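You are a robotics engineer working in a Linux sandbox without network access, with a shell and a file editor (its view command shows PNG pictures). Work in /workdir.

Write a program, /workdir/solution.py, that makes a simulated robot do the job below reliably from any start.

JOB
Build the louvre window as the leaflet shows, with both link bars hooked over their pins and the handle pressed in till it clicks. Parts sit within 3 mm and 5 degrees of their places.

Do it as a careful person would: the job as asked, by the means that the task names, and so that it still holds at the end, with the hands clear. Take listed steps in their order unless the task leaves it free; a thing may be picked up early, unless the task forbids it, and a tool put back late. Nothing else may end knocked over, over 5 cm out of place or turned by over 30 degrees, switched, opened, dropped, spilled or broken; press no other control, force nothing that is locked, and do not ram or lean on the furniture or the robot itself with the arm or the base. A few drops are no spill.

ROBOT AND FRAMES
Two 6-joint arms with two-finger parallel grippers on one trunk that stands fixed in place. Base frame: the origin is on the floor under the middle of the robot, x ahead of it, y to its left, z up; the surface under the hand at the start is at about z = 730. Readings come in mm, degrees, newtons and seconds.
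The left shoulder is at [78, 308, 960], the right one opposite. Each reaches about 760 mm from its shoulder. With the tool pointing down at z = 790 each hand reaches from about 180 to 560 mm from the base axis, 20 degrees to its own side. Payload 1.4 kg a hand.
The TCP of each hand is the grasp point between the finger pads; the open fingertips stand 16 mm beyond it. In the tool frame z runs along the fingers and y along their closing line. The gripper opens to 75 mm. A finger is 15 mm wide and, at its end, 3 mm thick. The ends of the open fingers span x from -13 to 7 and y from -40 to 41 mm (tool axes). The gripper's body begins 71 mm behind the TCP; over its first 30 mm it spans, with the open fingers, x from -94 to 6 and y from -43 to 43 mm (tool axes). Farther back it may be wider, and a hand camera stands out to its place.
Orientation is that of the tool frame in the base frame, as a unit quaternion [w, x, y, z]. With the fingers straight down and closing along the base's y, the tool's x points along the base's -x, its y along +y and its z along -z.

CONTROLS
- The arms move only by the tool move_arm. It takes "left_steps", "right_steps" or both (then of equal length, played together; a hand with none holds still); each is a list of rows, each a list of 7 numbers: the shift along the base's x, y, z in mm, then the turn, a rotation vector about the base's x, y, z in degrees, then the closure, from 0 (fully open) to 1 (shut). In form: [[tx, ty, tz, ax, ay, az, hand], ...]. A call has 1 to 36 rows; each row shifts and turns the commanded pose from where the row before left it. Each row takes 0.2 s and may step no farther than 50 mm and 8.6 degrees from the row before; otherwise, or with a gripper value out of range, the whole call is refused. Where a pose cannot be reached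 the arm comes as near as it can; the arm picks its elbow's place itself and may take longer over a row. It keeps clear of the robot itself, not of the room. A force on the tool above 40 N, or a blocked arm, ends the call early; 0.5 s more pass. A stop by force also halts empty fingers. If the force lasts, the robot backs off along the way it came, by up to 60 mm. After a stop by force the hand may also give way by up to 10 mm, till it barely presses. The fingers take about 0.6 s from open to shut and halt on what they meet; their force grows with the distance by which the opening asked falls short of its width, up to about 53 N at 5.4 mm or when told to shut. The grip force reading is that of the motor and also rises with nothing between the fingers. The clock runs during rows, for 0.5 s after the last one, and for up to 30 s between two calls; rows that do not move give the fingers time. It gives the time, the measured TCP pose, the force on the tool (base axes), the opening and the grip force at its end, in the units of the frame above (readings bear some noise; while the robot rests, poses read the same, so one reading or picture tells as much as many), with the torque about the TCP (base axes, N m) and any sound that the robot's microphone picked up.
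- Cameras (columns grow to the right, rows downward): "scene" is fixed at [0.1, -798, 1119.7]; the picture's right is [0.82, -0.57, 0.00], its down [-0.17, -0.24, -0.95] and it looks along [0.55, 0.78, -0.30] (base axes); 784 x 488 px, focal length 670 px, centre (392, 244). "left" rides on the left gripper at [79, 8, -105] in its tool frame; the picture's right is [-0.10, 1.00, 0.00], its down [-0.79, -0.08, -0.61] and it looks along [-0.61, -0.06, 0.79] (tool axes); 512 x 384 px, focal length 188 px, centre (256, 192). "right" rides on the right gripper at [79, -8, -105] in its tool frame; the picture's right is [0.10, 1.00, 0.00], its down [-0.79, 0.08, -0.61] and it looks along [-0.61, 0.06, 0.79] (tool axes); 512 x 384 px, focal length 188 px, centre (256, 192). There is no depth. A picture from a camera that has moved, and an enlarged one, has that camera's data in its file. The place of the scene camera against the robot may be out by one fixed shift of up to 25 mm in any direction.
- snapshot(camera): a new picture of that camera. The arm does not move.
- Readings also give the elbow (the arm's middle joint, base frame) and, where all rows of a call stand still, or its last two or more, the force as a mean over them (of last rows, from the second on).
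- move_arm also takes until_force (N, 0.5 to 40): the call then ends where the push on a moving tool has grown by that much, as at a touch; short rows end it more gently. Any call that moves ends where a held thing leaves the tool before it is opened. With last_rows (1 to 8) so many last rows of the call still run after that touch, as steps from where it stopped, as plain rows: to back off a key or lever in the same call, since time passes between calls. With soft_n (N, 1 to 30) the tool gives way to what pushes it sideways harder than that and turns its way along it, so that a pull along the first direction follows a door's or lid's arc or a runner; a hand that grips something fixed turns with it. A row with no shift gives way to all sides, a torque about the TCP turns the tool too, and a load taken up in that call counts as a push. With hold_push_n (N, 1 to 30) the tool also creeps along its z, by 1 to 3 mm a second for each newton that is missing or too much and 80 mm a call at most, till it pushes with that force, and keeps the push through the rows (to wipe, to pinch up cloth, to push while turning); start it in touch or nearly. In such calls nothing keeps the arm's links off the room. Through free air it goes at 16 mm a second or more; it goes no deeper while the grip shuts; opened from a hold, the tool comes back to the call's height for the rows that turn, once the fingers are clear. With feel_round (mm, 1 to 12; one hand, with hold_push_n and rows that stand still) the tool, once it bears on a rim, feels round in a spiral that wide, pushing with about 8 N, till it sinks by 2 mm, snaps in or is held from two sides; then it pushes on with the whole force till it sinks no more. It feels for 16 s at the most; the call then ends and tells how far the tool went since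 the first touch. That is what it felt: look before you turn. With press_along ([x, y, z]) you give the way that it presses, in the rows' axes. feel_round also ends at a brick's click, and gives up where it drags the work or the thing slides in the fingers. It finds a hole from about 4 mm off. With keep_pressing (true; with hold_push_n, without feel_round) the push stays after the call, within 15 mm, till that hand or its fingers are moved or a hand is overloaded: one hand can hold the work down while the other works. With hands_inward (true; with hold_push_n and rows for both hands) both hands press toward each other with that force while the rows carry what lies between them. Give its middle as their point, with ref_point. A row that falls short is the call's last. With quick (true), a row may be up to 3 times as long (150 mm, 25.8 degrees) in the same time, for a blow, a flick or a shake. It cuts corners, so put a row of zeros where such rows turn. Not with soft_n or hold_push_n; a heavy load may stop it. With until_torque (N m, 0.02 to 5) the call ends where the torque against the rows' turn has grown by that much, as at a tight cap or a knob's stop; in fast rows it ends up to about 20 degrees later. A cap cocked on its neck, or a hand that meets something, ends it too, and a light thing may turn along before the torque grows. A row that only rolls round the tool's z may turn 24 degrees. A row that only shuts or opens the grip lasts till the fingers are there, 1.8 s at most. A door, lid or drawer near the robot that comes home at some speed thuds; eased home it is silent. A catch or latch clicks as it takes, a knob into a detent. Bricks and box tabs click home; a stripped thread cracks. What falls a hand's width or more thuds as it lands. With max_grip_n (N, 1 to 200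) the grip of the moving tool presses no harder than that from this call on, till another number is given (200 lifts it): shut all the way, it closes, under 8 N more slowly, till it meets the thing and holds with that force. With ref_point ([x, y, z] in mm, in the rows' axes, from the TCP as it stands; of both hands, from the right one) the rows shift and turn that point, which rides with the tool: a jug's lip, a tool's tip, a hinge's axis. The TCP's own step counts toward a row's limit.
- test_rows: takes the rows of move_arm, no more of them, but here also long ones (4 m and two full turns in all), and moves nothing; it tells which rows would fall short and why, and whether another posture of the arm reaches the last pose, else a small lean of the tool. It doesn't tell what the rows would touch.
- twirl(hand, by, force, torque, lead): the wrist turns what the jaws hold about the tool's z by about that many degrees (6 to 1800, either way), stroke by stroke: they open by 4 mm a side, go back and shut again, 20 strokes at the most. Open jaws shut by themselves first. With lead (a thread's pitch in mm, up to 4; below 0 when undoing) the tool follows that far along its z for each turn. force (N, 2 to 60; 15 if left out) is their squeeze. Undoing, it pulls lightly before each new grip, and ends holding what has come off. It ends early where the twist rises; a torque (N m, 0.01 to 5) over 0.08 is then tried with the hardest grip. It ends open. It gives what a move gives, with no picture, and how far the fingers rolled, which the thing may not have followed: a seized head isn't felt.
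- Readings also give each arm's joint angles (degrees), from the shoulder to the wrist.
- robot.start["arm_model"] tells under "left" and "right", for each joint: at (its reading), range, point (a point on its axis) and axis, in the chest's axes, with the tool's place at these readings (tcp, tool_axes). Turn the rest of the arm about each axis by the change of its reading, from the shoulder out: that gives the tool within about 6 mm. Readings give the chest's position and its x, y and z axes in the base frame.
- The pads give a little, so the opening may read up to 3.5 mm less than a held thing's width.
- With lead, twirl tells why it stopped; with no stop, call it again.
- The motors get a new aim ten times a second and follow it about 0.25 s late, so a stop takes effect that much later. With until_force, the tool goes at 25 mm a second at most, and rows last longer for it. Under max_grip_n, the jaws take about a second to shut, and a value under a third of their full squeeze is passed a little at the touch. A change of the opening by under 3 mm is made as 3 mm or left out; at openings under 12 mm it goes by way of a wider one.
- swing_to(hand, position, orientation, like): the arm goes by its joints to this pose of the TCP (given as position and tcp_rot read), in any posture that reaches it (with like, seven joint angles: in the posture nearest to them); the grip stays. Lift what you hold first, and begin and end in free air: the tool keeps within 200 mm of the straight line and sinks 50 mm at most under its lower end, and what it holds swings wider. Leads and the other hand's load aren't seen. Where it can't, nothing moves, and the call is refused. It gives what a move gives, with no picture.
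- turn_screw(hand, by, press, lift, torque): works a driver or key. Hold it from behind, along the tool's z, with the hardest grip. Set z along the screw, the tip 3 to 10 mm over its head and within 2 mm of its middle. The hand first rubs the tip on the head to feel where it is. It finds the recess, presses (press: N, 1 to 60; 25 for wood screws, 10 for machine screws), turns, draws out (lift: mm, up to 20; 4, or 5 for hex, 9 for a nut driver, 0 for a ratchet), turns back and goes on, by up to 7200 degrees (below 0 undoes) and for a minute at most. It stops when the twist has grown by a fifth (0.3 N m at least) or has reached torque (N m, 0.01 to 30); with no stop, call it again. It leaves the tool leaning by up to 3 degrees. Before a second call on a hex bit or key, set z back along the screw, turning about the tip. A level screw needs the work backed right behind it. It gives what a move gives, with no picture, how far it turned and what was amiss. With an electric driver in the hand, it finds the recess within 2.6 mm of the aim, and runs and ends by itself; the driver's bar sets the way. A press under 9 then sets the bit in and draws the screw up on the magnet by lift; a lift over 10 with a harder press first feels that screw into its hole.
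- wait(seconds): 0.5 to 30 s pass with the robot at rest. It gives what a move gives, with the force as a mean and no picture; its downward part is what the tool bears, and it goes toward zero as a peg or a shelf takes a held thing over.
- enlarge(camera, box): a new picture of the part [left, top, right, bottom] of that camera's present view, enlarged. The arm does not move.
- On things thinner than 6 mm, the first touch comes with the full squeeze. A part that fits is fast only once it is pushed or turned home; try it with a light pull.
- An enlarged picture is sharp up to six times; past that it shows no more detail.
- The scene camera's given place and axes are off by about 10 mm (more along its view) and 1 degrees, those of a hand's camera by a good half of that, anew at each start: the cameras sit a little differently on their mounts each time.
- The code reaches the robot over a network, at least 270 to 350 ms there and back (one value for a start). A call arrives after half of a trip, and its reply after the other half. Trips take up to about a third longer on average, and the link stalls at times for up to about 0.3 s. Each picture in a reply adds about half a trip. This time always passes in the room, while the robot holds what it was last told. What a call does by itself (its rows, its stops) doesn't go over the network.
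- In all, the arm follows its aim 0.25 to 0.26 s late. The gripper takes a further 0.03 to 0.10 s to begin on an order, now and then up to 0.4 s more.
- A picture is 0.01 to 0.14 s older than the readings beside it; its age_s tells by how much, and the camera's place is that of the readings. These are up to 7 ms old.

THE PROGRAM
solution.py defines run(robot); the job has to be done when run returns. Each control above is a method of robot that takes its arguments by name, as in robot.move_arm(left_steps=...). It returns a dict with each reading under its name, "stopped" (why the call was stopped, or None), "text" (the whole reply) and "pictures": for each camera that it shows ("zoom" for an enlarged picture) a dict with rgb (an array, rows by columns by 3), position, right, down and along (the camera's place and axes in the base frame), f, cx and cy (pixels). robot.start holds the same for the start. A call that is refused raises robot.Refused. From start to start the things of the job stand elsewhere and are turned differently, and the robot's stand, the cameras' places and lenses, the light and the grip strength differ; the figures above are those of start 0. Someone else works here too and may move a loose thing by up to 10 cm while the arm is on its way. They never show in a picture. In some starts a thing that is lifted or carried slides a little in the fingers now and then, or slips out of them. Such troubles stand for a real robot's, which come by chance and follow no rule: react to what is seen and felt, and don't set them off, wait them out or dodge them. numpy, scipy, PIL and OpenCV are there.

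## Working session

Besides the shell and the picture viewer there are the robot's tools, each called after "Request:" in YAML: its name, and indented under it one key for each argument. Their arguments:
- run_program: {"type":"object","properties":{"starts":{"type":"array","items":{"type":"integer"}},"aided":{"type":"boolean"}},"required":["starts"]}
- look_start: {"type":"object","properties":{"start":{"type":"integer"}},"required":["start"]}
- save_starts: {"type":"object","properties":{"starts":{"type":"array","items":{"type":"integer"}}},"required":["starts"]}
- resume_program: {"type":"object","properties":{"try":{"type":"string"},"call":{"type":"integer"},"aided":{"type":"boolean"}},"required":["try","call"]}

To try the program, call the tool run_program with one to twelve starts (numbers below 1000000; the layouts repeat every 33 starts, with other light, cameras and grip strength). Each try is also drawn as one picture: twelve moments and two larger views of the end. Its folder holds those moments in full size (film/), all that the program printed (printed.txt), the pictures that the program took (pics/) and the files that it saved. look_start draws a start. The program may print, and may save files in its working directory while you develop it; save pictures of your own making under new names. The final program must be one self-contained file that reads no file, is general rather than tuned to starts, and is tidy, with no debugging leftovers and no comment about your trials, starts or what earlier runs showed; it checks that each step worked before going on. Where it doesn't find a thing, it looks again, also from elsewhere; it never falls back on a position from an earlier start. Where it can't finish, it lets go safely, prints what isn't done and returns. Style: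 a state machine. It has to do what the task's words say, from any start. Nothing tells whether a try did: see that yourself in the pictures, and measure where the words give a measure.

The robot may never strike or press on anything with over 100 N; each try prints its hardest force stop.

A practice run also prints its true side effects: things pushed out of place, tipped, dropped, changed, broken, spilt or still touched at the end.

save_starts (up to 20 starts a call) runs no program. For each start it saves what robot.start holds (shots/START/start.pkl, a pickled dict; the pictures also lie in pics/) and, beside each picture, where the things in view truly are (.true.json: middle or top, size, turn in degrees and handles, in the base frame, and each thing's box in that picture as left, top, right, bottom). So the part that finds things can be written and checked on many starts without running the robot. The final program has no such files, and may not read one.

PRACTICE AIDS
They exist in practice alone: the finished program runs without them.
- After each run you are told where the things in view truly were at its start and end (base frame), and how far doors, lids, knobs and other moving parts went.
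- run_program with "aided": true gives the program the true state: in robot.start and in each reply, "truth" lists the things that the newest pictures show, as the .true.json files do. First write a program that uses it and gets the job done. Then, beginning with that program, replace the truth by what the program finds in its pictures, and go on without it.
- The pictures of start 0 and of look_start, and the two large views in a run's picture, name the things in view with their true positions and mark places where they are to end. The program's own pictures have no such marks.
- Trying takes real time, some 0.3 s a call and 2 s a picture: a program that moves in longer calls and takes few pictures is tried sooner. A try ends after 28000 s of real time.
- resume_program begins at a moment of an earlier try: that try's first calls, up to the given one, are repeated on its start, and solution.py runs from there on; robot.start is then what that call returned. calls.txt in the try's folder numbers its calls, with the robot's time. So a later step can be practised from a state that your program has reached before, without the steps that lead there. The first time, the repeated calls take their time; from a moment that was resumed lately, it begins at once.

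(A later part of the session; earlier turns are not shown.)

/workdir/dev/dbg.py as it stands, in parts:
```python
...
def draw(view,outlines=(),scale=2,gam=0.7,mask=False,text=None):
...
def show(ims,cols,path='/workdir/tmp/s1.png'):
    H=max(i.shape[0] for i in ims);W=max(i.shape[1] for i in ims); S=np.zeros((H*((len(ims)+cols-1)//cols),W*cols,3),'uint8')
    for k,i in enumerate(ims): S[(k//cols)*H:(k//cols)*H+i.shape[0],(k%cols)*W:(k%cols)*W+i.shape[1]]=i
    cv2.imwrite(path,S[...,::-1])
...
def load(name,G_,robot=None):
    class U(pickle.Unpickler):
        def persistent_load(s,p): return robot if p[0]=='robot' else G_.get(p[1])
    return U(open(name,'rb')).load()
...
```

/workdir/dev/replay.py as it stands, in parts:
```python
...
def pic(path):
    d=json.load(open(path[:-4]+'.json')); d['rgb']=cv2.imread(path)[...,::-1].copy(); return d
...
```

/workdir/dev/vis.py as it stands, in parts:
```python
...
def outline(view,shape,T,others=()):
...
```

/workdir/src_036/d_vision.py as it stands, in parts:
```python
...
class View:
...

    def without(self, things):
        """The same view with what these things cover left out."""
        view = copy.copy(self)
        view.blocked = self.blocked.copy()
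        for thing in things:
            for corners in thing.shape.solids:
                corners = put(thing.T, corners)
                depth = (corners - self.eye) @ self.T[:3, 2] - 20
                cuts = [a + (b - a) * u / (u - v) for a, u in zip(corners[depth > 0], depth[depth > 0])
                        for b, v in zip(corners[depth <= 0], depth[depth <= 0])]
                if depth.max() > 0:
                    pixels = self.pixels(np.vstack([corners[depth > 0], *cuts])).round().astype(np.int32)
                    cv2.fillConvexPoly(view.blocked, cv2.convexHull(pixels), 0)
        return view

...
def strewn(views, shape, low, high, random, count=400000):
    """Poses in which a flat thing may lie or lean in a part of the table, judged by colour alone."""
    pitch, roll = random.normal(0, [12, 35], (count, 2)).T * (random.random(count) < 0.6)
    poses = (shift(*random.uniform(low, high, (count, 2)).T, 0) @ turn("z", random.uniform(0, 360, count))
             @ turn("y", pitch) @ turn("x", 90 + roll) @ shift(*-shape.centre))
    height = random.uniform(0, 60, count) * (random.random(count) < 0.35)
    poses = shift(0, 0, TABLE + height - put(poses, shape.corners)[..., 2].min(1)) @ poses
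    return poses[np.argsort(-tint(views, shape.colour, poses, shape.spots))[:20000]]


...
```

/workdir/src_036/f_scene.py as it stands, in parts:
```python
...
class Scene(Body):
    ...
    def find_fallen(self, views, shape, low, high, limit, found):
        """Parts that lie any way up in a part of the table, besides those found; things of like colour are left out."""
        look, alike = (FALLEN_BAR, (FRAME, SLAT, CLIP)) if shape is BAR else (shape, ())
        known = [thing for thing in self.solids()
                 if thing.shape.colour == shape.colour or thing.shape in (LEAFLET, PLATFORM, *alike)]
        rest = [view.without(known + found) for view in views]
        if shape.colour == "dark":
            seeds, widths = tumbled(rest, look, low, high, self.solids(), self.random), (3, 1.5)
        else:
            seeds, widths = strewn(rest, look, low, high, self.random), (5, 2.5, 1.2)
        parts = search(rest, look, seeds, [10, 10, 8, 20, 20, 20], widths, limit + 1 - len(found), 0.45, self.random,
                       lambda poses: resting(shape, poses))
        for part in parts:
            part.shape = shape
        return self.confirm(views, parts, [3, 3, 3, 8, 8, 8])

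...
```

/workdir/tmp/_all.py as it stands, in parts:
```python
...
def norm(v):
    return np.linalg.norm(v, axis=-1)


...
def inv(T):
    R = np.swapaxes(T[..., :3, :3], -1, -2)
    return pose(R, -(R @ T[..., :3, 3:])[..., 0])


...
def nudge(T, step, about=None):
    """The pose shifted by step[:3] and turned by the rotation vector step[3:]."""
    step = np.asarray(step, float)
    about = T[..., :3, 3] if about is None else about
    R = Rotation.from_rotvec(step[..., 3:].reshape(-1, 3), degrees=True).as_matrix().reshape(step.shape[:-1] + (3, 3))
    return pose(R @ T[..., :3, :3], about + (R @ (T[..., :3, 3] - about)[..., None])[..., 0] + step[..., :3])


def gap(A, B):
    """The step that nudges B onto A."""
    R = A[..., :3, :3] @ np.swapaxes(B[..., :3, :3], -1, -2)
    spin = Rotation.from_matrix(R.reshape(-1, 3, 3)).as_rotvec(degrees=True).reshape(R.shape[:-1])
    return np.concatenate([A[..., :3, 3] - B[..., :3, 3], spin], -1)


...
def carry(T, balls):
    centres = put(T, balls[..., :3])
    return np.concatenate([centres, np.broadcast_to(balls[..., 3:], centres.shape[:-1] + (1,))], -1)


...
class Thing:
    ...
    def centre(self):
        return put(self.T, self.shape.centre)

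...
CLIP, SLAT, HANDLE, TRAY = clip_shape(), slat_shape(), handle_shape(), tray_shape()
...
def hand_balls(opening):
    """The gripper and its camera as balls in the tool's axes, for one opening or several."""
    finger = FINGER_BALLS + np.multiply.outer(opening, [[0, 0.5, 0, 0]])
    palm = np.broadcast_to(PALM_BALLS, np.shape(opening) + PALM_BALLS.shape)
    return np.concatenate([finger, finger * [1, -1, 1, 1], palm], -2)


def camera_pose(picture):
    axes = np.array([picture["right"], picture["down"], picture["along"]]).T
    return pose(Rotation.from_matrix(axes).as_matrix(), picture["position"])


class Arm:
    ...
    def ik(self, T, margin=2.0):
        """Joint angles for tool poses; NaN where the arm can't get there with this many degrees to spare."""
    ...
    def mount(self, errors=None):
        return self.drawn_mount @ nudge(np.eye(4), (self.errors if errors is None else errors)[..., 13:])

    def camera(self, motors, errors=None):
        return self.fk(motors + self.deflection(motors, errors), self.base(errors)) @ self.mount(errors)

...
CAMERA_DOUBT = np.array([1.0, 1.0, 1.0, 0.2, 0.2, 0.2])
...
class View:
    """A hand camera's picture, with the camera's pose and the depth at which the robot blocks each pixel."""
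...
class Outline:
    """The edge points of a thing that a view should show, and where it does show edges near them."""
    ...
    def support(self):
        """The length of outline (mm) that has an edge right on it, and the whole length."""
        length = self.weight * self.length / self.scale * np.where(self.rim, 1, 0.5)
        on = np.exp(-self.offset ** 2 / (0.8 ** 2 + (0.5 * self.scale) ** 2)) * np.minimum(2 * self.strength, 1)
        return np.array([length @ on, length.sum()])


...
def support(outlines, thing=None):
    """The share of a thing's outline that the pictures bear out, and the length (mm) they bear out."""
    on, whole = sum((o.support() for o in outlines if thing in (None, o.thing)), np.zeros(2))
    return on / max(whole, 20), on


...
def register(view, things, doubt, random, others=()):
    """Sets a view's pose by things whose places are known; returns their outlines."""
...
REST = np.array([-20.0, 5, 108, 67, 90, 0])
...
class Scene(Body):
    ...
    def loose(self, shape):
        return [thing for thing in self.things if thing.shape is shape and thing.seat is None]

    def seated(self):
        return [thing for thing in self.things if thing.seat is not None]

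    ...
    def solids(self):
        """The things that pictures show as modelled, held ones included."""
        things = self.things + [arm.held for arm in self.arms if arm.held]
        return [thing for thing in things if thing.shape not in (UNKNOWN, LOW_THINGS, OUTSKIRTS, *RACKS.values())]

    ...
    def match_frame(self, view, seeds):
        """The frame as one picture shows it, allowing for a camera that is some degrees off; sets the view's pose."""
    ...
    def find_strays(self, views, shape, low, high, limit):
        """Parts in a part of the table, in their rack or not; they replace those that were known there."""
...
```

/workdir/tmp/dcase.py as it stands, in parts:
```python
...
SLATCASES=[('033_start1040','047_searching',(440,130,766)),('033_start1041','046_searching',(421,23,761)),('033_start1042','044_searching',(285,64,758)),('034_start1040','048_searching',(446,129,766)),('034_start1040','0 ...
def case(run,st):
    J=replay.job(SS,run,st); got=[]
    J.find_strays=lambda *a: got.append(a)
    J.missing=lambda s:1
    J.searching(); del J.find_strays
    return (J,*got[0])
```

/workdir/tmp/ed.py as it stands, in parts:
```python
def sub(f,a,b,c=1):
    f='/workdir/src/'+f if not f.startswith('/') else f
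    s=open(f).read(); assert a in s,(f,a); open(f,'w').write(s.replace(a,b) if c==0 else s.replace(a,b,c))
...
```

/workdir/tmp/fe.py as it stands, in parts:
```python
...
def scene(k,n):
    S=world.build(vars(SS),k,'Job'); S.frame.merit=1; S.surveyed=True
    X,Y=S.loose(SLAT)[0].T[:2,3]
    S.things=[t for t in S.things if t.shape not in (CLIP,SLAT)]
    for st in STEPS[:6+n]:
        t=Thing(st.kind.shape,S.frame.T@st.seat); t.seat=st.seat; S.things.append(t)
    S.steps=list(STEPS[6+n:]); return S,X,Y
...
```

```bash
cd /workdir && cat dev/dbg.py build.py tmp/drop2.py tmp/drops2.txt; sed -n 1,110p src/e_motion.py; ls runs/036_start1078; cat runs/036_start1078/printed.txt | head -30
```

```text
import numpy as np, cv2, pickle, sys, os, time
def draw(view,outlines=(),scale=2,gam=0.7,mask=False,text=None):
    im=(255*(view.rgb/255.)**gam).astype('uint8')
    if mask: im[view.blocked<9999]=(im[view.blocked<9999]*.6+[90,0,0]).astype('uint8')
    im=cv2.resize(im,None,fx=scale,fy=scale,interpolation=cv2.INTER_CUBIC)
    for o in outlines:
        if o.view is not view: continue
        good=np.exp(-o.offset**2/(0.8**2+(0.5*o.scale)**2))*np.minimum(2*o.strength,1)>.4 if hasattr(o,'offset') else np.ones(len(o.pixels),bool)
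        for p,g in zip((o.pixels+.5)*scale-.5,good): cv2.circle(im,tuple(int(round(a*16)) for a in p),int(8+4*scale),(0,255,0) if g else (255,0,255),-1,cv2.LINE_AA,4)
    if text: cv2.putText(im,text,(4,14),0,.45,(255,255,0),1,cv2.LINE_AA)
    return im
def show(ims,cols,path='/workdir/tmp/s1.png'):
    H=max(i.shape[0] for i in ims);W=max(i.shape[1] for i in ims); S=np.zeros((H*((len(ims)+cols-1)//cols),W*cols,3),'uint8')
    for k,i in enumerate(ims): S[(k//cols)*H:(k//cols)*H+i.shape[0],(k%cols)*W:(k%cols)*W+i.shape[1]]=i
    cv2.imwrite(path,S[...,::-1])
VIEWS=[]; T0=time.time(); LIVE=False
def begin(robot):
    global LIVE; LIVE=True
    np.set_printoptions(suppress=True,linewidth=220,precision=1)
    sys.stdout=open('out.txt','w',buffering=1)
def log(*a):
    print('[%4d]'%(time.time()-T0),*a)
def seen(view):
    view.n=len(VIEWS); view.T_read=view.T.copy(); view.truth=TRUTH; VIEWS.append(view)
def moved(body,plans,done):
    if LIVE:
        for arm,rows in plans.items():
            g=arm.fk(rows[-1]); log('   move',arm.side,len(rows),'to',g[:3,3],'err',arm.tool[:3,3]-g[:3,3],'dq',arm.q-rows[-1],'F',arm.force,'w',arm.opening,'' if done else 'STOPPED')
def save(name,obj):
    import __main__,types
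    class P(pickle.Pickler):
        def persistent_id(s,o):
            if type(o).__name__=='Robot' or type(o).__name__=='Mock': return ('robot',)
            if type(o).__name__=='Kind': return ('g',[k for k,v in G.items() if v is o][0])
            if isinstance(o,type) and o.__name__ in G and G[o.__name__] is o: return ('g',o.__name__)
            if type(o).__name__=='Shape':
                for k,v in G.items():
                    if v is o: return ('g',k)
            return None
    P(open(name,'wb')).dump(obj)
def load(name,G_,robot=None):
    class U(pickle.Unpickler):
        def persistent_load(s,p): return robot if p[0]=='robot' else G_.get(p[1])
    return U(open(name,'rb')).load()
G={}
CALLS=0; TRUTH=[]; FITS=0
def called(method,reply):
    global CALLS,TRUTH; CALLS+=1
    if reply.get('truth') and reply.get('pictures'): TRUTH=reply['truth']
    t=reply.get('text','')
    if LIVE: open('replies.txt','a').write('== %d %s %s\n%s\n'%(CALLS,method,[k for k in reply if not k.startswith(('left_','right_'))],t))
    for l in t.splitlines():
        if LIVE and any(w in l for w in('heard','stopped','left the','slip')): log('   HEARD',CALLS,l[:230])
def start(robot,G_):
    global G,CALLS; G=G_; begin(robot); os.makedirs('st',exist_ok=True); os.makedirs('fit',exist_ok=True)
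    if 'scene' not in (robot.start.get('pictures') or {}):
        name=(G.get('_RESUME') or open('/workdir/tmp/resume.txt').read()).split()
        job,state,CALLS=load(name[0],G,robot); log('resumed',name,state,CALLS)
        for arm in job.arms: arm.read(robot.start); vars(arm).setdefault('lead',np.zeros(6)); vars(arm).setdefault('trail',__import__('collections').deque(maxlen=16))
        for k,v in dict(detours=0,plan=None,spots=[],surveyed=True,clicks=0).items(): vars(job).setdefault(k,v)
        job.frame.merit=1.
        if len(name)>2: exec(' '.join(name[2:]),G,dict(job=job))
        return job,getattr(job,name[1] if len(name)>1 else state)
    job=G['Job'](robot); return job,job.calibrating
def state(job,state):
    log('STATE',state.__name__,'call',CALLS,'step',12-len(job.steps))
    w=job.wide_views; job.wide_views=[]; job.calibration.cov=None
    save('st/%03d_%s.pkl'%(CALLS,state.__name__),(job,state.__name__,CALLS)); job.wide_views=w
NAME={'CLIP':'slat clip','SLAT':'glass slat','BAR':'link bar','HANDLE':'louvre handle'}
def fit(tag,outlines,item,before,frame=None,wholes=()):
    global FITS; FITS+=1
    if not LIVE: return
    sh,ln=G['support'](outlines,item if hasattr(item,'shape') else None); extra=''; views=list({id(o.view):o.view for o in outlines}.values())
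    if item is None:
        for k,v in enumerate(views): cv2.imwrite('fit/%03d_%d.jpg'%(FITS,k),draw(v,outlines,1.5,text='%d %s'%(FITS,tag))[...,::-1])
        return log('FIT',FITS,tag)
    c=G['shift'](*item.shape.centre) if hasattr(item,'shape') else np.eye(4)
    if hasattr(item,'shape'):
        n=[v for k,v in NAME.items() if G[k] is item.shape][0]; T=[t for v in views for t in v.truth if t['name']==n]
        if T:
            t=min(T,key=lambda t:np.linalg.norm(item.centre-t['centre'])); e=item.centre-t['centre']; extra='| err %s'%e
            F=[t for v in views for t in v.truth if t['name']=='louvre frame']
            if frame and F:
                Ft=G['shift'](*F[0]['centre'][:2],730)@G['turn']('z',F[0]['yaw'])
                extra='| in frame %s true %s tilt %s yaw %s'%(G['put'](G['inv'](frame.T),item.centre),G['put'](G['inv'](Ft),np.array(t['centre'],float)),t['tilt'],(t['yaw']-F[0]['yaw']+180)%360-180)
    log('FIT',FITS,tag,'%.2f %d'%(sh,ln),G['gap'](item.T@c,before@c),extra)
    for k,v in enumerate(views): cv2.imwrite('fit/%03d_%d.jpg'%(FITS,k),draw(v,outlines,1.5,text='%d %s %s'%(FITS,tag,v.arm.side))[...,::-1])
    for v in views: v.masks={}
    save('fit/%03d.pkl'%FITS,(tag,views,item,before,frame))
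    if wholes: save('fit/%03d_w.pkl'%FITS,wholes)

def setback():
    import traceback
    e=sys.exc_info()[1]
    log('SETBACK',e if isinstance(e,G['Setback']) else 'EXCEPTION '+traceback.format_exc())
"""python build.py [final] [extra.py]: concatenates src/*.py into solution.py (dev lines end with #DEV)."""
import sys,glob
def text(final=False,extra=()):
    s=''.join(open(f).read() for f in sorted(glob.glob('/workdir/src/[a-z]_*.py')))
    if final: s=''.join(l for l in s.splitlines(True) if not l.rstrip().endswith('#DEV'))
    else: s='import sys; sys.path.insert(0,"/workdir/dev"); import dbg\n'+s.replace("    job = Job(robot)\n    state = job.calibrating\n","")
    return s.rstrip()+'\n'+''.join('\n\n'+open(f).read() for f in extra)
if __name__=='__main__':
    open('/workdir/solution.py','w').write(text('final' in sys.argv,[a for a in sys.argv[1:] if a.endswith('.py')]))
import os
_RESUME, _share, PATIENCE, _until = eval(open('/workdir/tmp/drops2.txt').read())[int(os.getcwd().split('start')[-1].split('_')[0])]
_RESUME = '/workdir/runs/' + _RESUME
_Job = Job


class Job(_Job):
    dropped = False

    def noting(self):
        state = super().noting()
        if 12 - len(self.steps) >= _until:
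            dbg.log('TEST DONE')
            return None
        return state

    def send(self, aims, rest=0):
        arm = self.holder
        if _share and not self.dropped and arm in aims and len(aims[arm]) > 4:
            self.dropped = True
            n = min(len(aims[arm]), int(len(aims[arm]) * _share) + 1)
            call = self.call

            def loose(method, **a):
                for row in a[arm.side + '_steps'][-2:]:
                    row[6] = 1 - (arm.opening + 14) / 75
                return call(method, **a)
            self.call = loose
            _Job.send(self, {arm: aims[arm][:n]})
            del self.call
            dbg.log('DROP at', arm.held.centre)
            self.call('move_arm', **{arm.side + '_steps': [[0.0] * 6 + [1.0]] * 4})
            return False
        return _Job.send(self, aims, rest)
{109:('031_start109/st/365_lining_up.pkl',0.95,1,9),
 112:('031_start112/st/336_lining_up.pkl',0.6,1,9),
 148:('031_start148/st/300_lining_up.pkl',0.75,1,9),
 93:('031_start93/st/343_lining_up.pkl',0.45,1,9),
}
# ---------------------------------------------------------------- calibration

class Calibration:
    """Finds the arms' errors from all sightings of the fingers and of landmarks that lie flat on the table."""

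    DOUBT = np.r_[1, 0.4, 0.6, 2.5, 2, 2.8, 0.4, 0.6, 9, 2.5, 2.5, 0.45, 0.45, 3.5, 3.5, 6, 0.35, 0.35, 0.35]
    USUAL = np.array([20.0, 25, 100, 50, 90, 0])
    SCATTER = np.array([0.7, 0.7, 0.7, 0.12, 0.12, 0.12])
    FLAT = np.eye(6)[[0, 1, 5]]

    def __init__(self, arms):
        self.arms, self.landmarks = arms, []
        self.sightings = {arm: [] for arm in arms}

    def add(self, outline, on_hand=False):
        """Notes where a camera stood, in the axes of the thing that it saw."""
        view, thing = outline.view, outline.thing
        if not on_hand and thing not in self.landmarks:
            self.landmarks.append(thing)
        A, b = outline.equations()
        lever = about_origin(view.eye) @ np.kron(np.eye(2), thing.T[:3, :3])
        H, g = lever.T @ A @ lever, -lever.T @ b
        soften = np.linalg.inv(np.eye(6) + H * (self.SCATTER * (0.4 if on_hand else 1)) ** 2)
        H = soften @ H + np.diag([1e-3] * 3 + [1e-2] * 3)
        seen = nudge(inv(thing.T) @ view.T, np.linalg.solve(H, soften @ g))
        landmark = -1 if on_hand else self.landmarks.index(thing)
        self.sightings[view.arm].append((view.motors, seen, np.linalg.cholesky((H + H.T) / 2).T, landmark))

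    def misses(self, x):
        """Weighted misses for each row of x: both arms' errors, then a nudge for each landmark.

        Besides the sightings it counts that the fingertips usually lie within some mm of where they are read.
        """
        marks = nudge(np.array([thing.T for thing in self.landmarks]), x[:, 38:].reshape(len(x), -1, 3) @ self.FLAT)
        out = []
        for k, arm in enumerate(self.arms):
            errors = x[:, None, 19 * k:19 * k + 19]
            usual = arm.fk(self.USUAL + arm.deflection(self.USUAL, errors), arm.base(errors))
            out.append(gap(usual, arm.fk(self.USUAL, arm.drawn_base)) * [0.3, 0.17, 0.3, 0, 0, 0])
            if self.sightings[arm]:
                motors, seen, weights, landmark = map(np.array, zip(*self.sightings[arm]))
                cameras = np.where(landmark[:, None, None] < 0, arm.mount(errors),
                                   inv(marks)[:, landmark] @ arm.camera(motors, errors))
                out.append(np.einsum("nij,xnj->xni", weights, gap(cameras, seen)))
        return np.concatenate(out, 1)

    def solve(self):
        prior = np.diag(1 / np.r_[self.DOUBT, self.DOUBT, [200, 200, 50] * len(self.landmarks)] ** 2)
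        for _ in range(3):
            x = np.concatenate([arm.errors for arm in self.arms] + [np.zeros(3 * len(self.landmarks))])
            misses = self.misses(x + 0.001 * np.eye(len(x) + 1, len(x), -1))
            trust = (1 + np.sum(misses[0] ** 2, 1, keepdims=True) / 25) ** -0.5
            J, r = ((misses[1:] - misses[0]) * trust).reshape(len(x), -1).T / 0.001, (misses[0] * trust).ravel()
            x -= np.linalg.solve(J.T @ J + prior, J.T @ r + prior @ x)
            for k, arm in enumerate(self.arms):
                arm.errors = x[19 * k:19 * k + 19]
            for thing, step in zip(self.landmarks, x[38:].reshape(-1, 3)):
                thing.T = nudge(thing.T, step @ self.FLAT)
        self.cov, self.chi = np.linalg.inv(J.T @ J + prior), np.sum(misses[0] ** 2, 1)  #DEV


# ---------------------------------------------------------------- moving and looking

ROW_MM, ROW_DEGREES = 38.0, 7.0
CEILING = 1300.0
LEAST_STEP = np.array([0.08, 0.1, 0.1, 0.15, 0.2, 0.2])
REST = np.array([-20.0, 5, 108, 67, 90, 0])
JOINT_COST = np.array([1.3, 1.3, 1.1, 1.0, 1.0, 0.9])
TRUNK = block((-150, 30), (-60, 60), (0, 600))
SLAB = block((-1, 1), (-1, 1), (0.92, 1)) * PLATFORM_CORNER - TABLE * UP
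PLATFORM = Shape([SLAB, TRUNK], 400, boxes=[np.vstack([SLAB, [0, 0, 0]]), TRUNK])


def between(balls, others):
    """The least distance from each set of balls to the other balls."""
    flat = balls.reshape(-1, 4)
    low, high = (others[:, :3] - others[:, 3:]).min(0), (others[:, :3] + others[:, 3:]).max(0)
    near = np.maximum(low - flat[:, :3], flat[:, :3] - high).max(1) < flat[:, 3] + 60
    room = np.full(len(flat), 60.0)
    if near.any():
        room[near] = (cdist(flat[near, :3], others[:, :3]) - others[:, 3]).min(1) - flat[near, 3]
    return room.reshape(balls.shape[:-1]).min(-1)


def fill(path, step):
    """The joint path with points put in, so that no joint moves by more than step between two."""
    legs = [np.linspace(a, b, int(np.abs(b - a).max() / step) + 2)[1:] for a, b in zip(path[:-1], path[1:])]
    return np.vstack([path[0], *legs])


class Body:
    """The robot as a whole: takes pictures, and moves the arms clear of the things that it knows of."""

    def __init__(self, robot):
        self.robot = robot
        self.left, self.right = self.arms = [Arm(side, robot.start) for side in ("left", "right")]
        self.things = []
        self.random = np.random.default_rng(0)
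        self.clicks = 0

    def other(self, arm):
        return self.right if arm is self.left else self.left

    # -- room

    def balls(self, arm, q=None, opening=None, load=True):
        """The arm as balls, with the part that it holds."""
        q = arm.q if q is None else q
        balls = arm.balls(q, arm.opening if opening is None else opening)
        if load and arm.held:
calls.txt
film
film.png
pics
printed.txt
solution.py
While lining up: the part has slipped out
While searching: the left hand finds no place to look from
While searching: the left hand finds no place to look from
While searching: the left hand finds no place to look from
Not done: a slat
Not done: a link bar
Not done: a link bar
Not done: the handle
```

```bash
cd /workdir && python build.py && cp solution.py tmp/dev_solution.py; cat dev/S.py; sed -n 1,80p src/c_arm.py; sed -n '/def look/,/^    def [a-z_]*(self, arm, points, d/p' src/e_motion.py | head -60; tail -30 runs/036_start1078/calls.txt; ls runs/036_start1078/pics | tail -80 | grep png | tr '\n' ' '
```

```text
import sys; sys.path.insert(0,'/workdir')
import build as _b
exec(compile(_b.text(),'/workdir/tmp/_all.py','exec'),globals()); open('/workdir/tmp/_all.py','w').write(_b.text())
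np.set_printoptions(suppress=True,linewidth=200,precision=2)
# ---------------------------------------------------------------- the arms

UPPER_ARM, FOREARM, WRIST, ELBOW_BEND = 264.0, 252.24, 73.9, 13.76
WRIST_TO_TCP = np.array([44.0, 0.0, 166.3])
JOINT_LOW = np.array([-144, -84, 6, -84, 6, -114.0])
JOINT_HIGH = np.array([169, 114, 171, 84, 174, 114.0])
STIFFNESS = np.array([80, 80, 80, 10, 10, 10.0])
FULL_OPENING, SHUT = 75.0, 1.5
PLATFORM_CORNER = np.array([169.0, 425.0, 861.0])
FINGER_Z = (-50, -42, -32, -26, -13, -6, 16)
FINGER_BACK = (-100, -80, -55, -48, -33, -27, -7)
FINGER_THICKNESS = (24, 20, 15, 12, 8.5, 7, 3)
LINK_BALLS = (beads((0, 0, 60), (0, 0, UPPER_ARM), 42),
              beads((0, 0, 0), (0, 0, FOREARM - 40), 46),
              np.vstack([beads((0, 0, 0), (0, 0, WRIST), 38), beads((-25, 0, WRIST), (-70, 0, WRIST), 37)]))
PALM_BALLS = np.vstack([beads((-44, 0, -100), (-44, 0, -170), 32), beads((0, 0, -125), (70, 0, -125), 8)]
                       + [beads((-84, y, -68), (-10, y, -68), 20) for y in (-24, 0, 24)]
                       + [(88, y, -122, 19) for y in (-8, 8)])


def finger_balls():
    """Balls that fill the finger on the tool's +y side, with its pad at y = 0."""
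    rows, z = [], 14.3
    while z > FINGER_Z[0]:
        r = np.interp(z, FINGER_Z, FINGER_THICKNESS) / 2
        rows.append(beads((6.5 - r, r, z), (np.interp(z, FINGER_Z, FINGER_BACK) + 1.3 * r, r, z), r + 0.3, 2 * r))
        z -= 1.9 * r
    rib = beads((3, 0, -8), (3, 0, -64), 4.5, 8)
    rib[:, 1] = np.interp(rib[:, 2], FINGER_Z, FINGER_THICKNESS) - 3
    return np.vstack([*rows, rib, beads((-4, 12, -58), (-88, 12, -58), 13, 21)])


def fingertips(opening):
    """The ends of both fingers, in the tool's axes."""
    tip = np.vstack([block((-4.5, 5.5), (0, 2.5), [15.1]), block((-17, 6.5), (0, 4.8), [0])]) + [0, opening / 2, 0]
    shape = Shape([tip, tip * [1, -1, 1]], 1)
    shape.weight[shape.points[:, 2] < 1] = 0
    return shape


FINGER_BALLS = finger_balls()


def hand_balls(opening):
    """The gripper and its camera as balls in the tool's axes, for one opening or several."""
    finger = FINGER_BALLS + np.multiply.outer(opening, [[0, 0.5, 0, 0]])
    palm = np.broadcast_to(PALM_BALLS, np.shape(opening) + PALM_BALLS.shape)
    return np.concatenate([finger, finger * [1, -1, 1, 1], palm], -2)


def camera_pose(picture):
    axes = np.array([picture["right"], picture["down"], picture["along"]]).T
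    return pose(Rotation.from_matrix(axes).as_matrix(), picture["position"])


class Arm:
    """One arm: its kinematics, the errors of its readings, and what it holds.

    Plans are made in true joint angles; the motors' readings differ from those by an offset and a sag.
    The errors are: six joint offsets, the sag of two wrist joints, five for the base and six for the camera.
    """

    def __init__(self, side, start):
        self.side, self.sign = side, 1 if side == "right" else -1
        self.drawn_base = shift(60, -300 * self.sign, start["chest position"][2])
        self.errors = np.zeros(19)
        self.held, self.closure, self.trail = None, 0.0, collections.deque(maxlen=16)
        self.read(start)
        self.aim, self.lead = self.motors.copy(), np.zeros(6)
        self.lens = start["pictures"][side]
        self.drawn_mount = inv(self.fk(self.motors, self.drawn_base)) @ camera_pose(self.lens)

    def base(self, errors=None):
        return nudge(self.drawn_base, (self.errors if errors is None else errors)[..., 8:13] @ np.eye(5, 6))

    def links(self, q, base=None):
        """Poses of the upper arm, forearm, wrist and tool."""
        q = np.moveaxis(q, -1, 0)
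        base = self.base() if base is None else base
        upper = base @ turn("z", self.sign * q[0]) @ shift(20, 0, 0) @ turn("y", q[1])
    def look(self, arm, points=None, margin=12.0):
        """A picture from a hand's camera: its whole view, or the part that holds the points, with a margin (mm)."""
        if points is None:
            picture = self.call("snapshot", camera=arm.side)["pictures"][arm.side]
        else:
            whole = arm.lens
            size, local = np.array(whole["rgb"].shape[1::-1]), put(inv(arm.camera(arm.motors)), points)
            depth = np.maximum(local[:, 2:], 30)
            pixels, rim = local[:, :2] / depth * whole["f"] + [whole["cx"], whole["cy"]], margin * whole["f"] / depth
            low, high = np.clip([(pixels - rim).min(0), (pixels + rim).max(0)], 0, size)
            span = size * np.clip(((high - low) / size).max(), 1 / 6, 1)
            corner = np.clip((low + high - span) / 2, 0, size - span)
            box = [int(edge) for edge in np.r_[corner, corner + span].round()]
            picture = self.call("enlarge", camera=arm.side, box=box)["pictures"]["zoom"]
        view = View(picture, arm, np.vstack([self.balls(each, load=False) for each in self.arms]))
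        dbg.seen(view)  #DEV
        return view

    def vantage(self, arm, points, distances, cost, others, skip=()):
462 1249.1 s enlarge
463 1254.2 s move_arm
464 1254.7 s enlarge
465 1256.8 s move_arm
466 1257.2 s enlarge
467 1267.5 s move_arm
468 1267.8 s enlarge
469 1271.8 s move_arm
470 1272.2 s enlarge
471 1275.6 s move_arm
472 1276.0 s enlarge
473 1288.0 s move_arm
474 1288.4 s enlarge
475 1292.4 s move_arm
476 1292.8 s enlarge
477 1297.3 s move_arm
478 1297.7 s enlarge
479 1311.6 s move_arm
480 1312.0 s enlarge
481 1316.8 s move_arm
482 1317.2 s enlarge
483 1324.7 s move_arm
484 1325.0 s enlarge
485 1336.6 s move_arm
486 1337.1 s enlarge
487 1340.8 s move_arm
488 1341.1 s enlarge
489 1343.6 s move_arm
490 1344.0 s enlarge
491 1358.0 s move_arm
458_zoom.png 461_zoom.png 463_zoom.png 465_zoom.png 467_zoom.png 469_zoom.png 471_zoom.png 473_zoom.png 475_zoom.png 477_zoom.png 480_zoom.png 482_zoom.png 484_zoom.png 486_zoom.png 488_zoom.png 490_zoom.png 492_zoom.png 494_zoom.png 496_zoom.png 499_zoom.png 501_zoom.png 503_zoom.png 505_zoom.png 507_zoom.png 509_zoom.png 511_zoom.png 513_zoom.png 515_zoom.png 518_zoom.png 520_zoom.png 522_zoom.png 524_zoom.png 526_zoom.png 528_zoom.png 530_zoom.png 532_zoom.png 534_zoom.png 537_zoom.png 539_zoom.png 541_zoom.png 
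```

```bash
cd /workdir && cat > tmp/c78.py <<'E'
sys_=__import__('sys'); sys_.path.insert(0,'tmp')
from fe import *
import replay,pickle
def c78(names,side):
    S,X,Y=scene(22,2); arm=getattr(S,side); views=[]
    for n in names:
        p=replay.pic(f'runs/036_start1078/pics/{n}_zoom.png'); C=camera_pose(p)
        q=arm.ik((C@inv(arm.mount()))[None],margin=-5)[0]
        if not np.isfinite(q).all(): q=REST.copy()
        arm.motors=q; T0=arm.camera(q)
        v=View(p,arm,carry(T0@inv(arm.mount()),hand_balls(40.)))
        best=(0,None)
        for k in range(4):
            v.T=C
            slips=S.random.normal(size=(6000,6))*[15,15,12,4,4,4]
            v.T=S.frame.T@inv(S.match_frame(v,nudge(S.frame.T,slips,v.eye)))@v.T
            o=register(v,[S.frame]+[t for t in S.seated() if t.shape is CLIP],2*CAMERA_DOUBT,S.random,S.solids())
            if support(o)[0]>best[0]: best=(support(o)[0],v.T)
            if best[0]>0.7: break
        v.T=best[1]; print(n,best[0],gap(v.T,C))
        v.truth=[]; views.append(v)
    return S,views
if __name__=='__main__':
    S,a=c78((390,392,394),'right'); S2,b=c78((403,405,407),'left')
    for v in a+b: v.arm=None
    pickle.dump([[vars(v) for v in vs] for vs in (a,b)],open('tmp/c78.pkl','wb'))
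    dbg.show([dbg.draw(v,[Outline(v,t) for t in [S.frame]+S.seated()],1.2,mask=True) for v in a+b],3)
E
time python tmp/c78.py
```

```text
390 0.7004899504526713 [-5.09 -3.69  2.53  0.1  -1.26 -2.47]
392 0.647110507076889 [-8.27 -2.41  0.33 -0.79 -1.27 -2.46]
394 0.6590459812967384 [-6.41  7.13 -1.64  1.96 -0.71 -2.78]
403 0.6940342592885836 [-11.88  -7.56 -10.99   3.73  -4.28  -2.63]
405 0.3192803718812642 [24.21 -5.93  0.95  0.07  0.09 -1.83]
407 0.5742445520292032 [ 1.3  -5.62 -6.56  0.57 -5.45 -1.84]
real	1m11.609s
user	1m9.307s
sys	0m5.530s
```

View /workdir/tmp/s1.png

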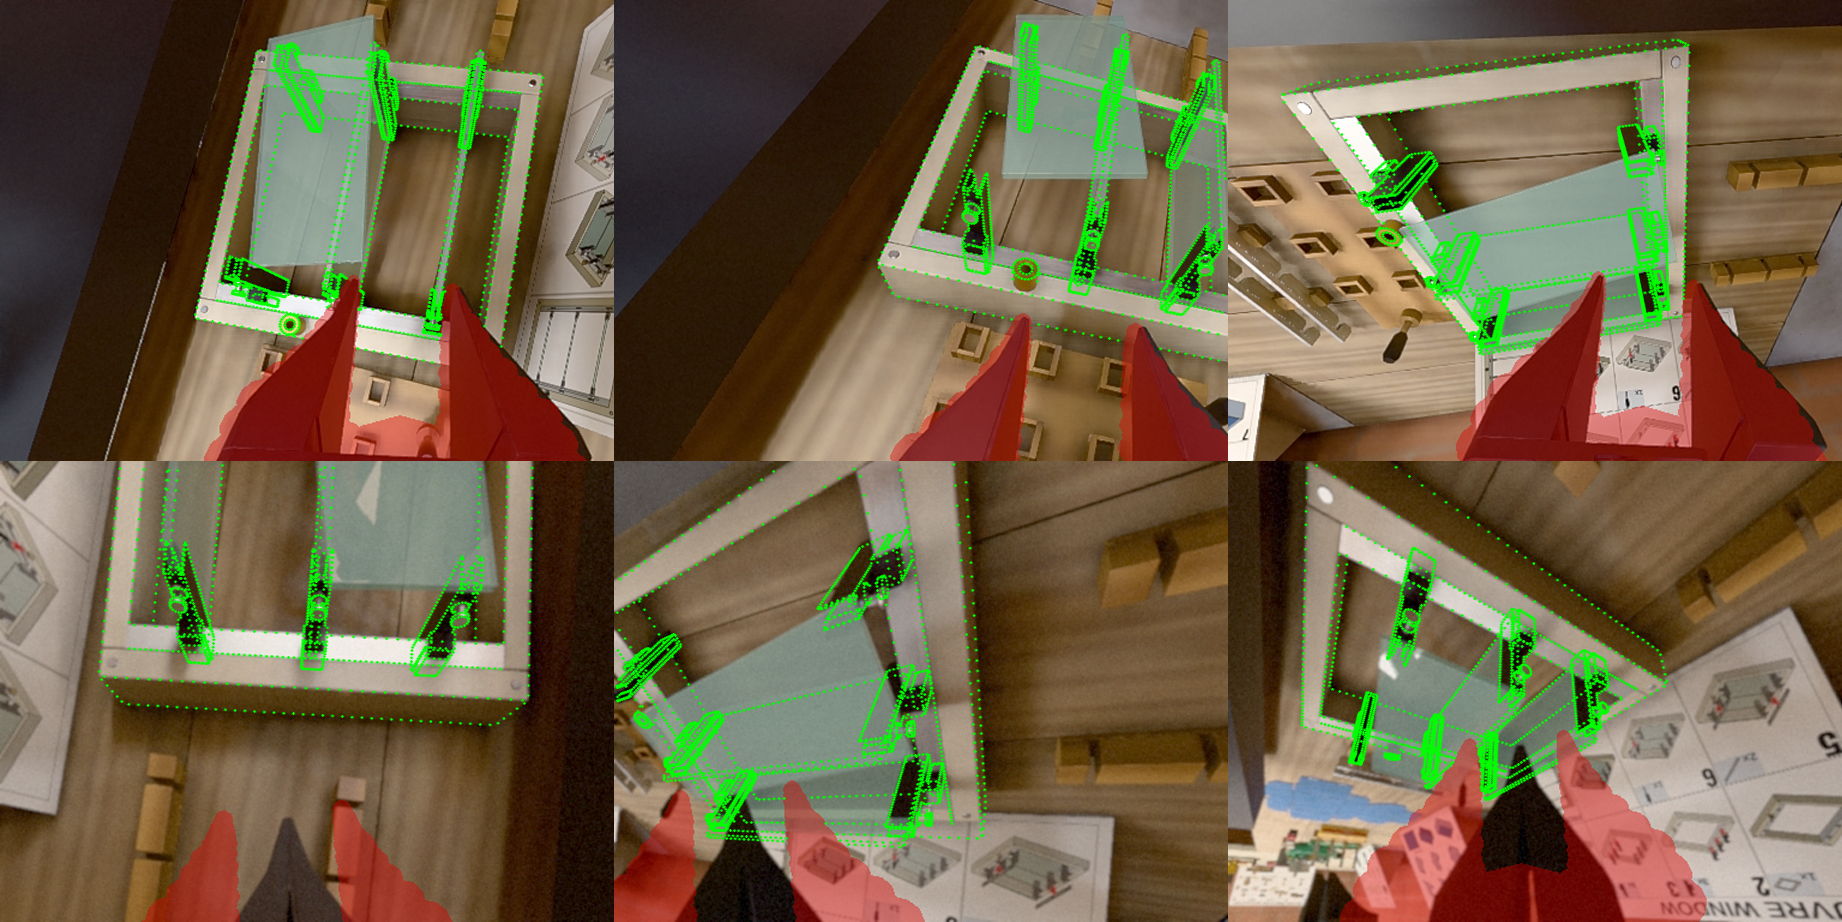

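```bash
cd /workdir && cat > tmp/d6.py <<'E'
sys_=__import__('sys'); sys_.path.insert(0,'tmp')
from dcase import *
import fe
def cases():
    out=[]
    for run,st,c in SLATCASES:
        J,views,shape,low,high,limit=case(run,st); out.append((run[-4:]+st[:3],J,views,low,high,c))
    for k,vs in enumerate(pickle.load(open('tmp/c78.pkl','rb'))):
        J,X,Y=fe.scene(22,2); views=[]
        for d in vs[::k+1]:
            v=View.__new__(View); vars(v).update(d); v.arm=J.right; v.masks={}; views.append(v)
        out.append(('1078_%d'%k,J,views,np.array([301-215,-60-215.]),np.array([301+215,-60+215.]),(301,25,836)))
    return out
if __name__=='__main__':
    ims=[]; sel=[int(a) for a in sys.argv[1:]]
    for k,(name,J,views,low,high,c) in enumerate(cases()):
        if sel and k not in sel: continue
        t=time.time(); logs=[]; dbg.log=lambda *a: logs.append(a)
        J.find_strays(views,SLAT,low,high,3)
        new=[f for f in J.loose(SLAT) if abs(f.T[2,1])>0.1]
        print('##',k,name,c,[(f.centre.round(),f.T[2,:3].round(2),round(float(f.merit),2)) for f in new],'%.1f'%(time.time()-t),flush=True)
        print('      ',[(a[1].round(),a[2]) for a in logs if a[0]=='stray'])
        ims+= ([dbg.draw(v,[Outline(v,f) for f in new],0.6) for v in views]*2)[:3]
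    dbg.show(ims,6)
E
time python tmp/d6.py
```

```text
## 0 1040047 (440, 130, 766) [] 10.3
       []
## 1 1041046 (421, 23, 761) [(array([421.,  25., 760.]), array([-0.19,  0.97, -0.18]), 0.87)] 13.0
       [(array([462., 192., 785.]), '0.36 0.93 1429'), (array([421.,  25., 760.]), '0.85 0.87 1313')]
## 2 1042044 (285, 64, 758) [(array([287.,  65., 758.]), array([-0.22,  0.97, -0.02]), 0.86)] 13.7
       [(array([415., 242., 785.]), '0.92 0.91 1060'), (array([287.,  65., 758.]), '0.87 0.86 1843')]
## 3 1040048 (446, 129, 766) [] 9.1
       []
## 4 1040060 (446, 129, 766) [(array([548., -34., 788.]), array([-0.16,  0.88,  0.45]), 0.45)] 5.7
       [(array([413., 252., 786.]), '0.20 0.95 1232'), (array([413., 196., 786.]), '0.18 0.84 1208')]
## 5 1041044 (498, 272, 803) [(array([498., 267., 794.]), array([-0.01,  0.8 ,  0.6 ]), 0.5)] 13.1
       [(array([463., 193., 785.]), '0.65 0.56 1124'), (array([498., 267., 794.]), '0.78 0.50 1037')]
## 6 1041064 (499, 298, 767) [(array([499., 302., 766.]), array([-0.,  1.,  0.]), 0.86), (array([521., 299., 735.]), array([ 0.04,  1.  , -0.06]), 0.58)] 14.5
       [(array([462., 193., 785.]), '0.67 0.70 1197'), (array([499., 302., 766.]), '0.80 0.86 1299'), (array([521., 299., 735.]), '0.51 0.71 569')]
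## 7 1042044 (286, 61, 757) [(array([290.,  63., 758.]), array([-0.23,  0.97,  0.  ]), 0.8)] 12.3
       [(array([414., 242., 786.]), '0.53 0.91 650'), (array([290.,  63., 758.]), '0.76 0.80 1657')]
## 8 1042056 (286, 61, 757) [(array([289.,  61., 758.]), array([0.23, 0.97, 0.01]), 0.82)] 13.6
       [(array([414., 241., 786.]), '0.87 0.92 1209'), (array([289.,  61., 758.]), '0.81 0.82 1484')]
## 9 1078_0 (301, 25, 836) [(array([302.,  25., 836.]), array([-0.02,  0.99,  0.15]), 0.78)] 11.4
       [(array([302.,  25., 836.]), '1.00 0.78 1529')]
## 10 1078_1 (301, 25, 836) [] 14.0
       [(array([330.,  -7., 787.]), '0.24 0.25 80'), (array([334.,  22., 787.]), '0.21 0.16 55'), (array([330.,  42., 785.]), '0.24 0.13 100'), (array([290.,  23., 807.]), '0.53 0.53 330')]
real	2m14.605s
user	2m29.922s
sys	0m10.652s
```

View /workdir/tmp/s1.png

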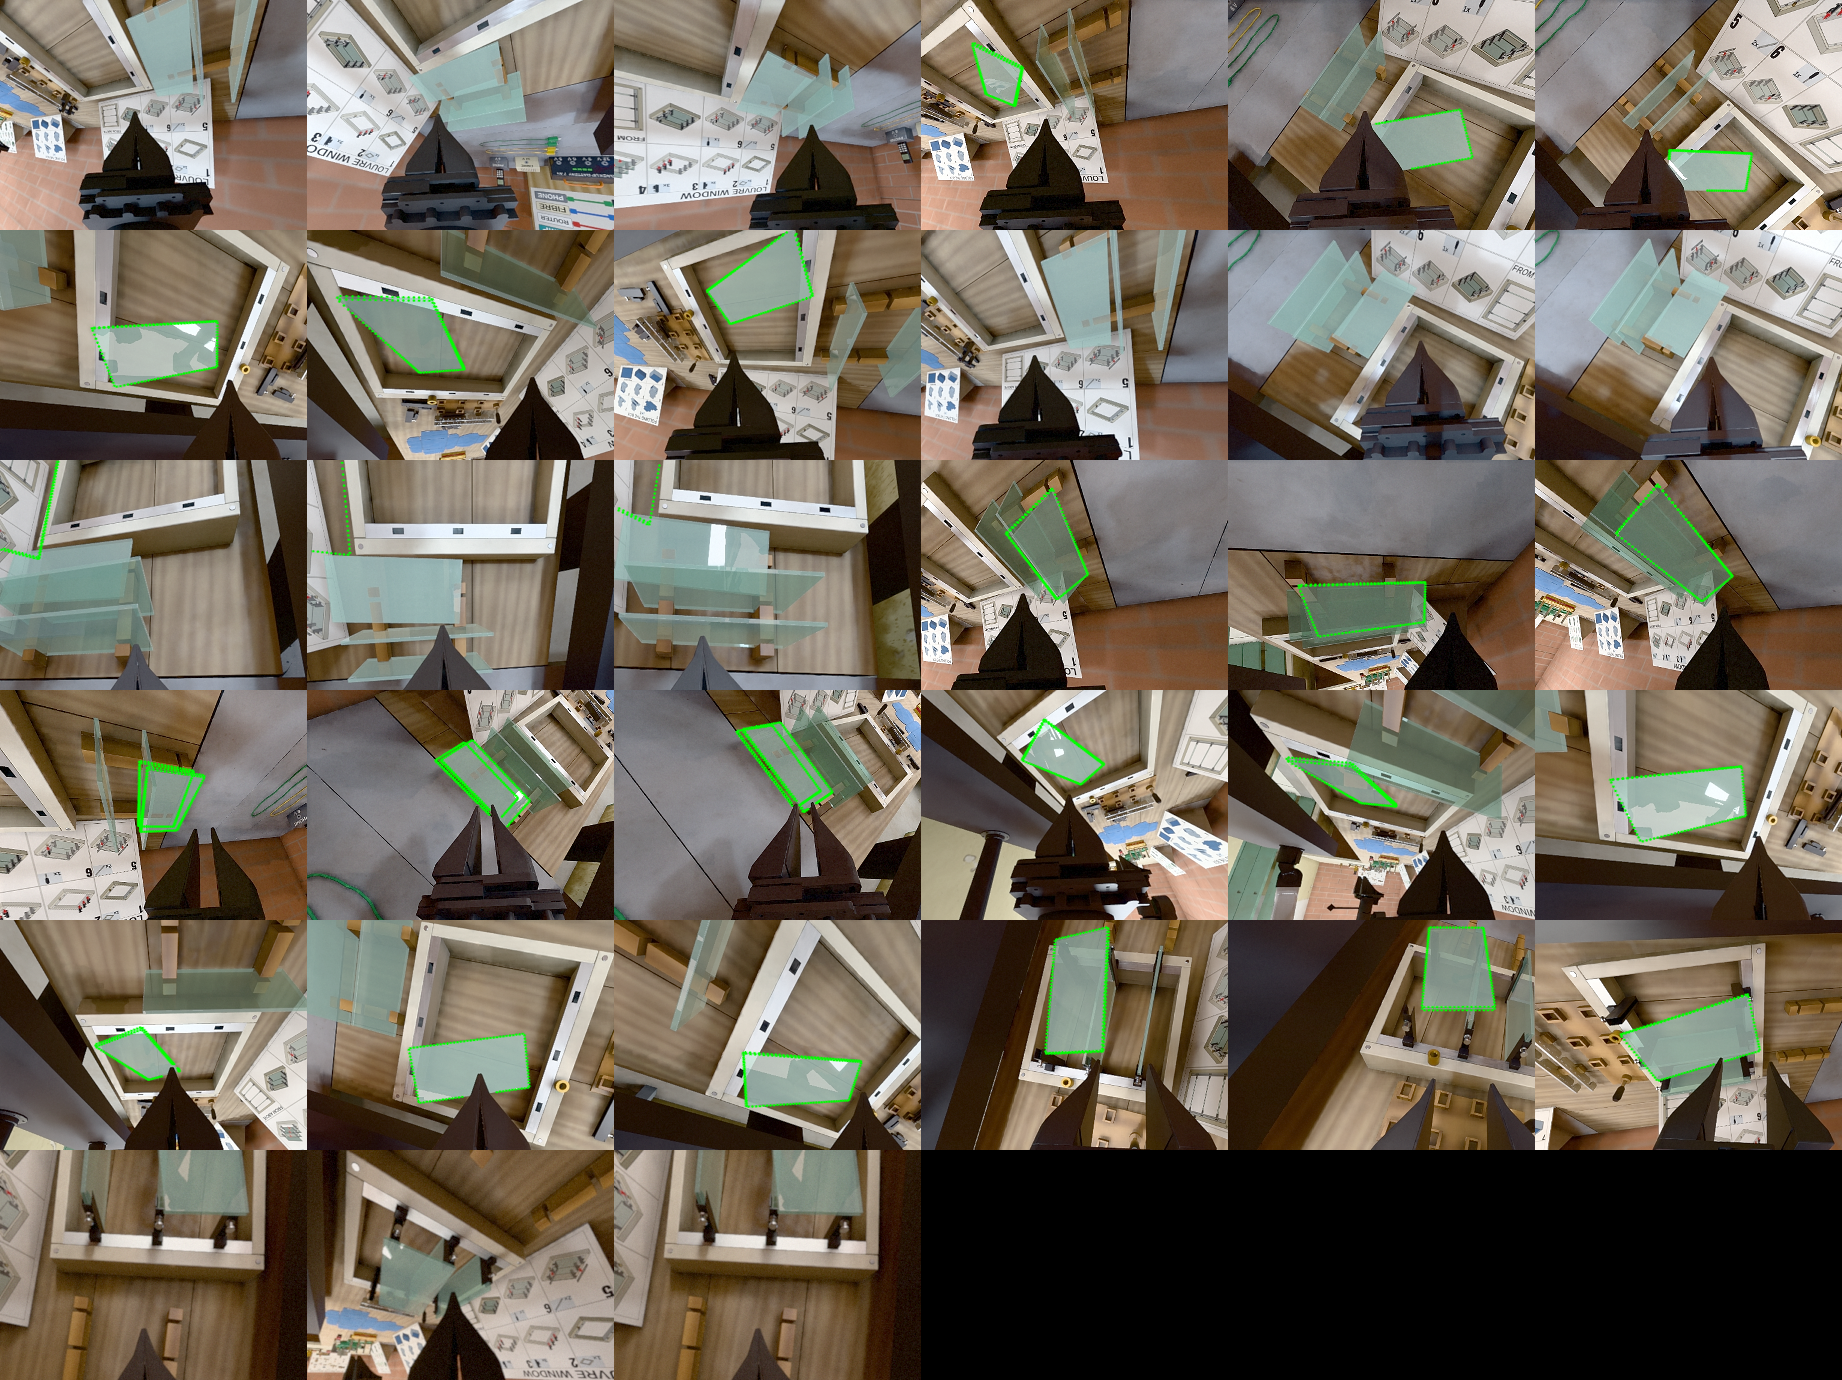

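```bash
cd /workdir && python - <<'E'
import sys; sys.path.insert(0,'tmp')
from ed import *
sub('src/d_vision.py','''        """The same view with what these things cover left out."""''','''        """The same view with what these things cover left out; of clear things, only the outline."""''')
sub('src/d_vision.py','''    def without(self, things):''','''    def without(self, things, clear=()):''')
sub('src/d_vision.py','''                    cv2.fillConvexPoly(view.blocked, cv2.convexHull(pixels), 0)
''','''                    if thing.shape in clear:
                        width = int(12 * self.f / norm(thing.centre - self.eye)) + 1
                        cv2.polylines(view.blocked, [cv2.convexHull(pixels)], True, 0, width)
                    else:
                        cv2.fillConvexPoly(view.blocked, cv2.convexHull(pixels), 0)
''')
sub('src/d_vision.py','random.uniform(0, 60, count) * (random.random(count) < 0.35)','random.uniform(0, 105, count) * (random.random(count) < 0.5)')
sub('src/f_scene.py','''        rest = [view.without(known + found) for view in views]
        if shape.colour''','''        rest = [view.without(known + found, [SLAT] * (shape is SLAT)) for view in views]
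        if shape.colour''')
E
time python tmp/d6.py 0 3 4 5 6 9 10
```

```text
## 0 1040047 (440, 130, 766) [] 8.7
       []
## 3 1040048 (446, 129, 766) [] 8.2
       []
## 4 1040060 (446, 129, 766) [(array([548., -34., 788.]), array([-0.16,  0.88,  0.45]), 0.45)] 5.7
       [(array([413., 252., 786.]), '0.20 0.95 1232'), (array([413., 196., 786.]), '0.18 0.84 1208')]
## 5 1041044 (498, 272, 803) [(array([498., 267., 794.]), array([-0.01,  0.8 ,  0.6 ]), 0.5)] 12.3
       [(array([463., 193., 785.]), '0.65 0.56 1124'), (array([498., 267., 794.]), '0.78 0.50 1037')]
## 6 1041064 (499, 298, 767) [(array([499., 302., 766.]), array([-0.,  1.,  0.]), 0.86), (array([521., 299., 735.]), array([ 0.04,  1.  , -0.06]), 0.58)] 14.4
       [(array([462., 193., 785.]), '0.67 0.70 1197'), (array([499., 302., 766.]), '0.80 0.86 1299'), (array([521., 299., 735.]), '0.51 0.71 569')]
## 9 1078_0 (301, 25, 836) [(array([302.,  25., 836.]), array([-0.02,  0.99,  0.15]), 0.78)] 11.6
       [(array([302.,  25., 836.]), '1.00 0.78 1529')]
## 10 1078_1 (301, 25, 836) [] 12.4
       [(array([330.,  -7., 787.]), '0.24 0.25 80'), (array([334.,  22., 787.]), '0.21 0.16 55'), (array([330.,  42., 785.]), '0.24 0.13 100'), (array([290.,  23., 807.]), '0.53 0.53 330')]Traceback (most recent call last):
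  File "<stdin>", line 3, in <module>
  File "/workdir/tmp/ed.py", line 3, in sub
    s=open(f).read(); assert a in s,(f,a); open(f,'w').write(s.replace(a,b) if c==0 else s.replace(a,b,c))
      ~~~~^^^
FileNotFoundError: [Errno 2] No such file or directory: '/workdir/src/src/d_vision.py'

real	1m16.867s
user	1m25.494s
sys	0m6.456s
```

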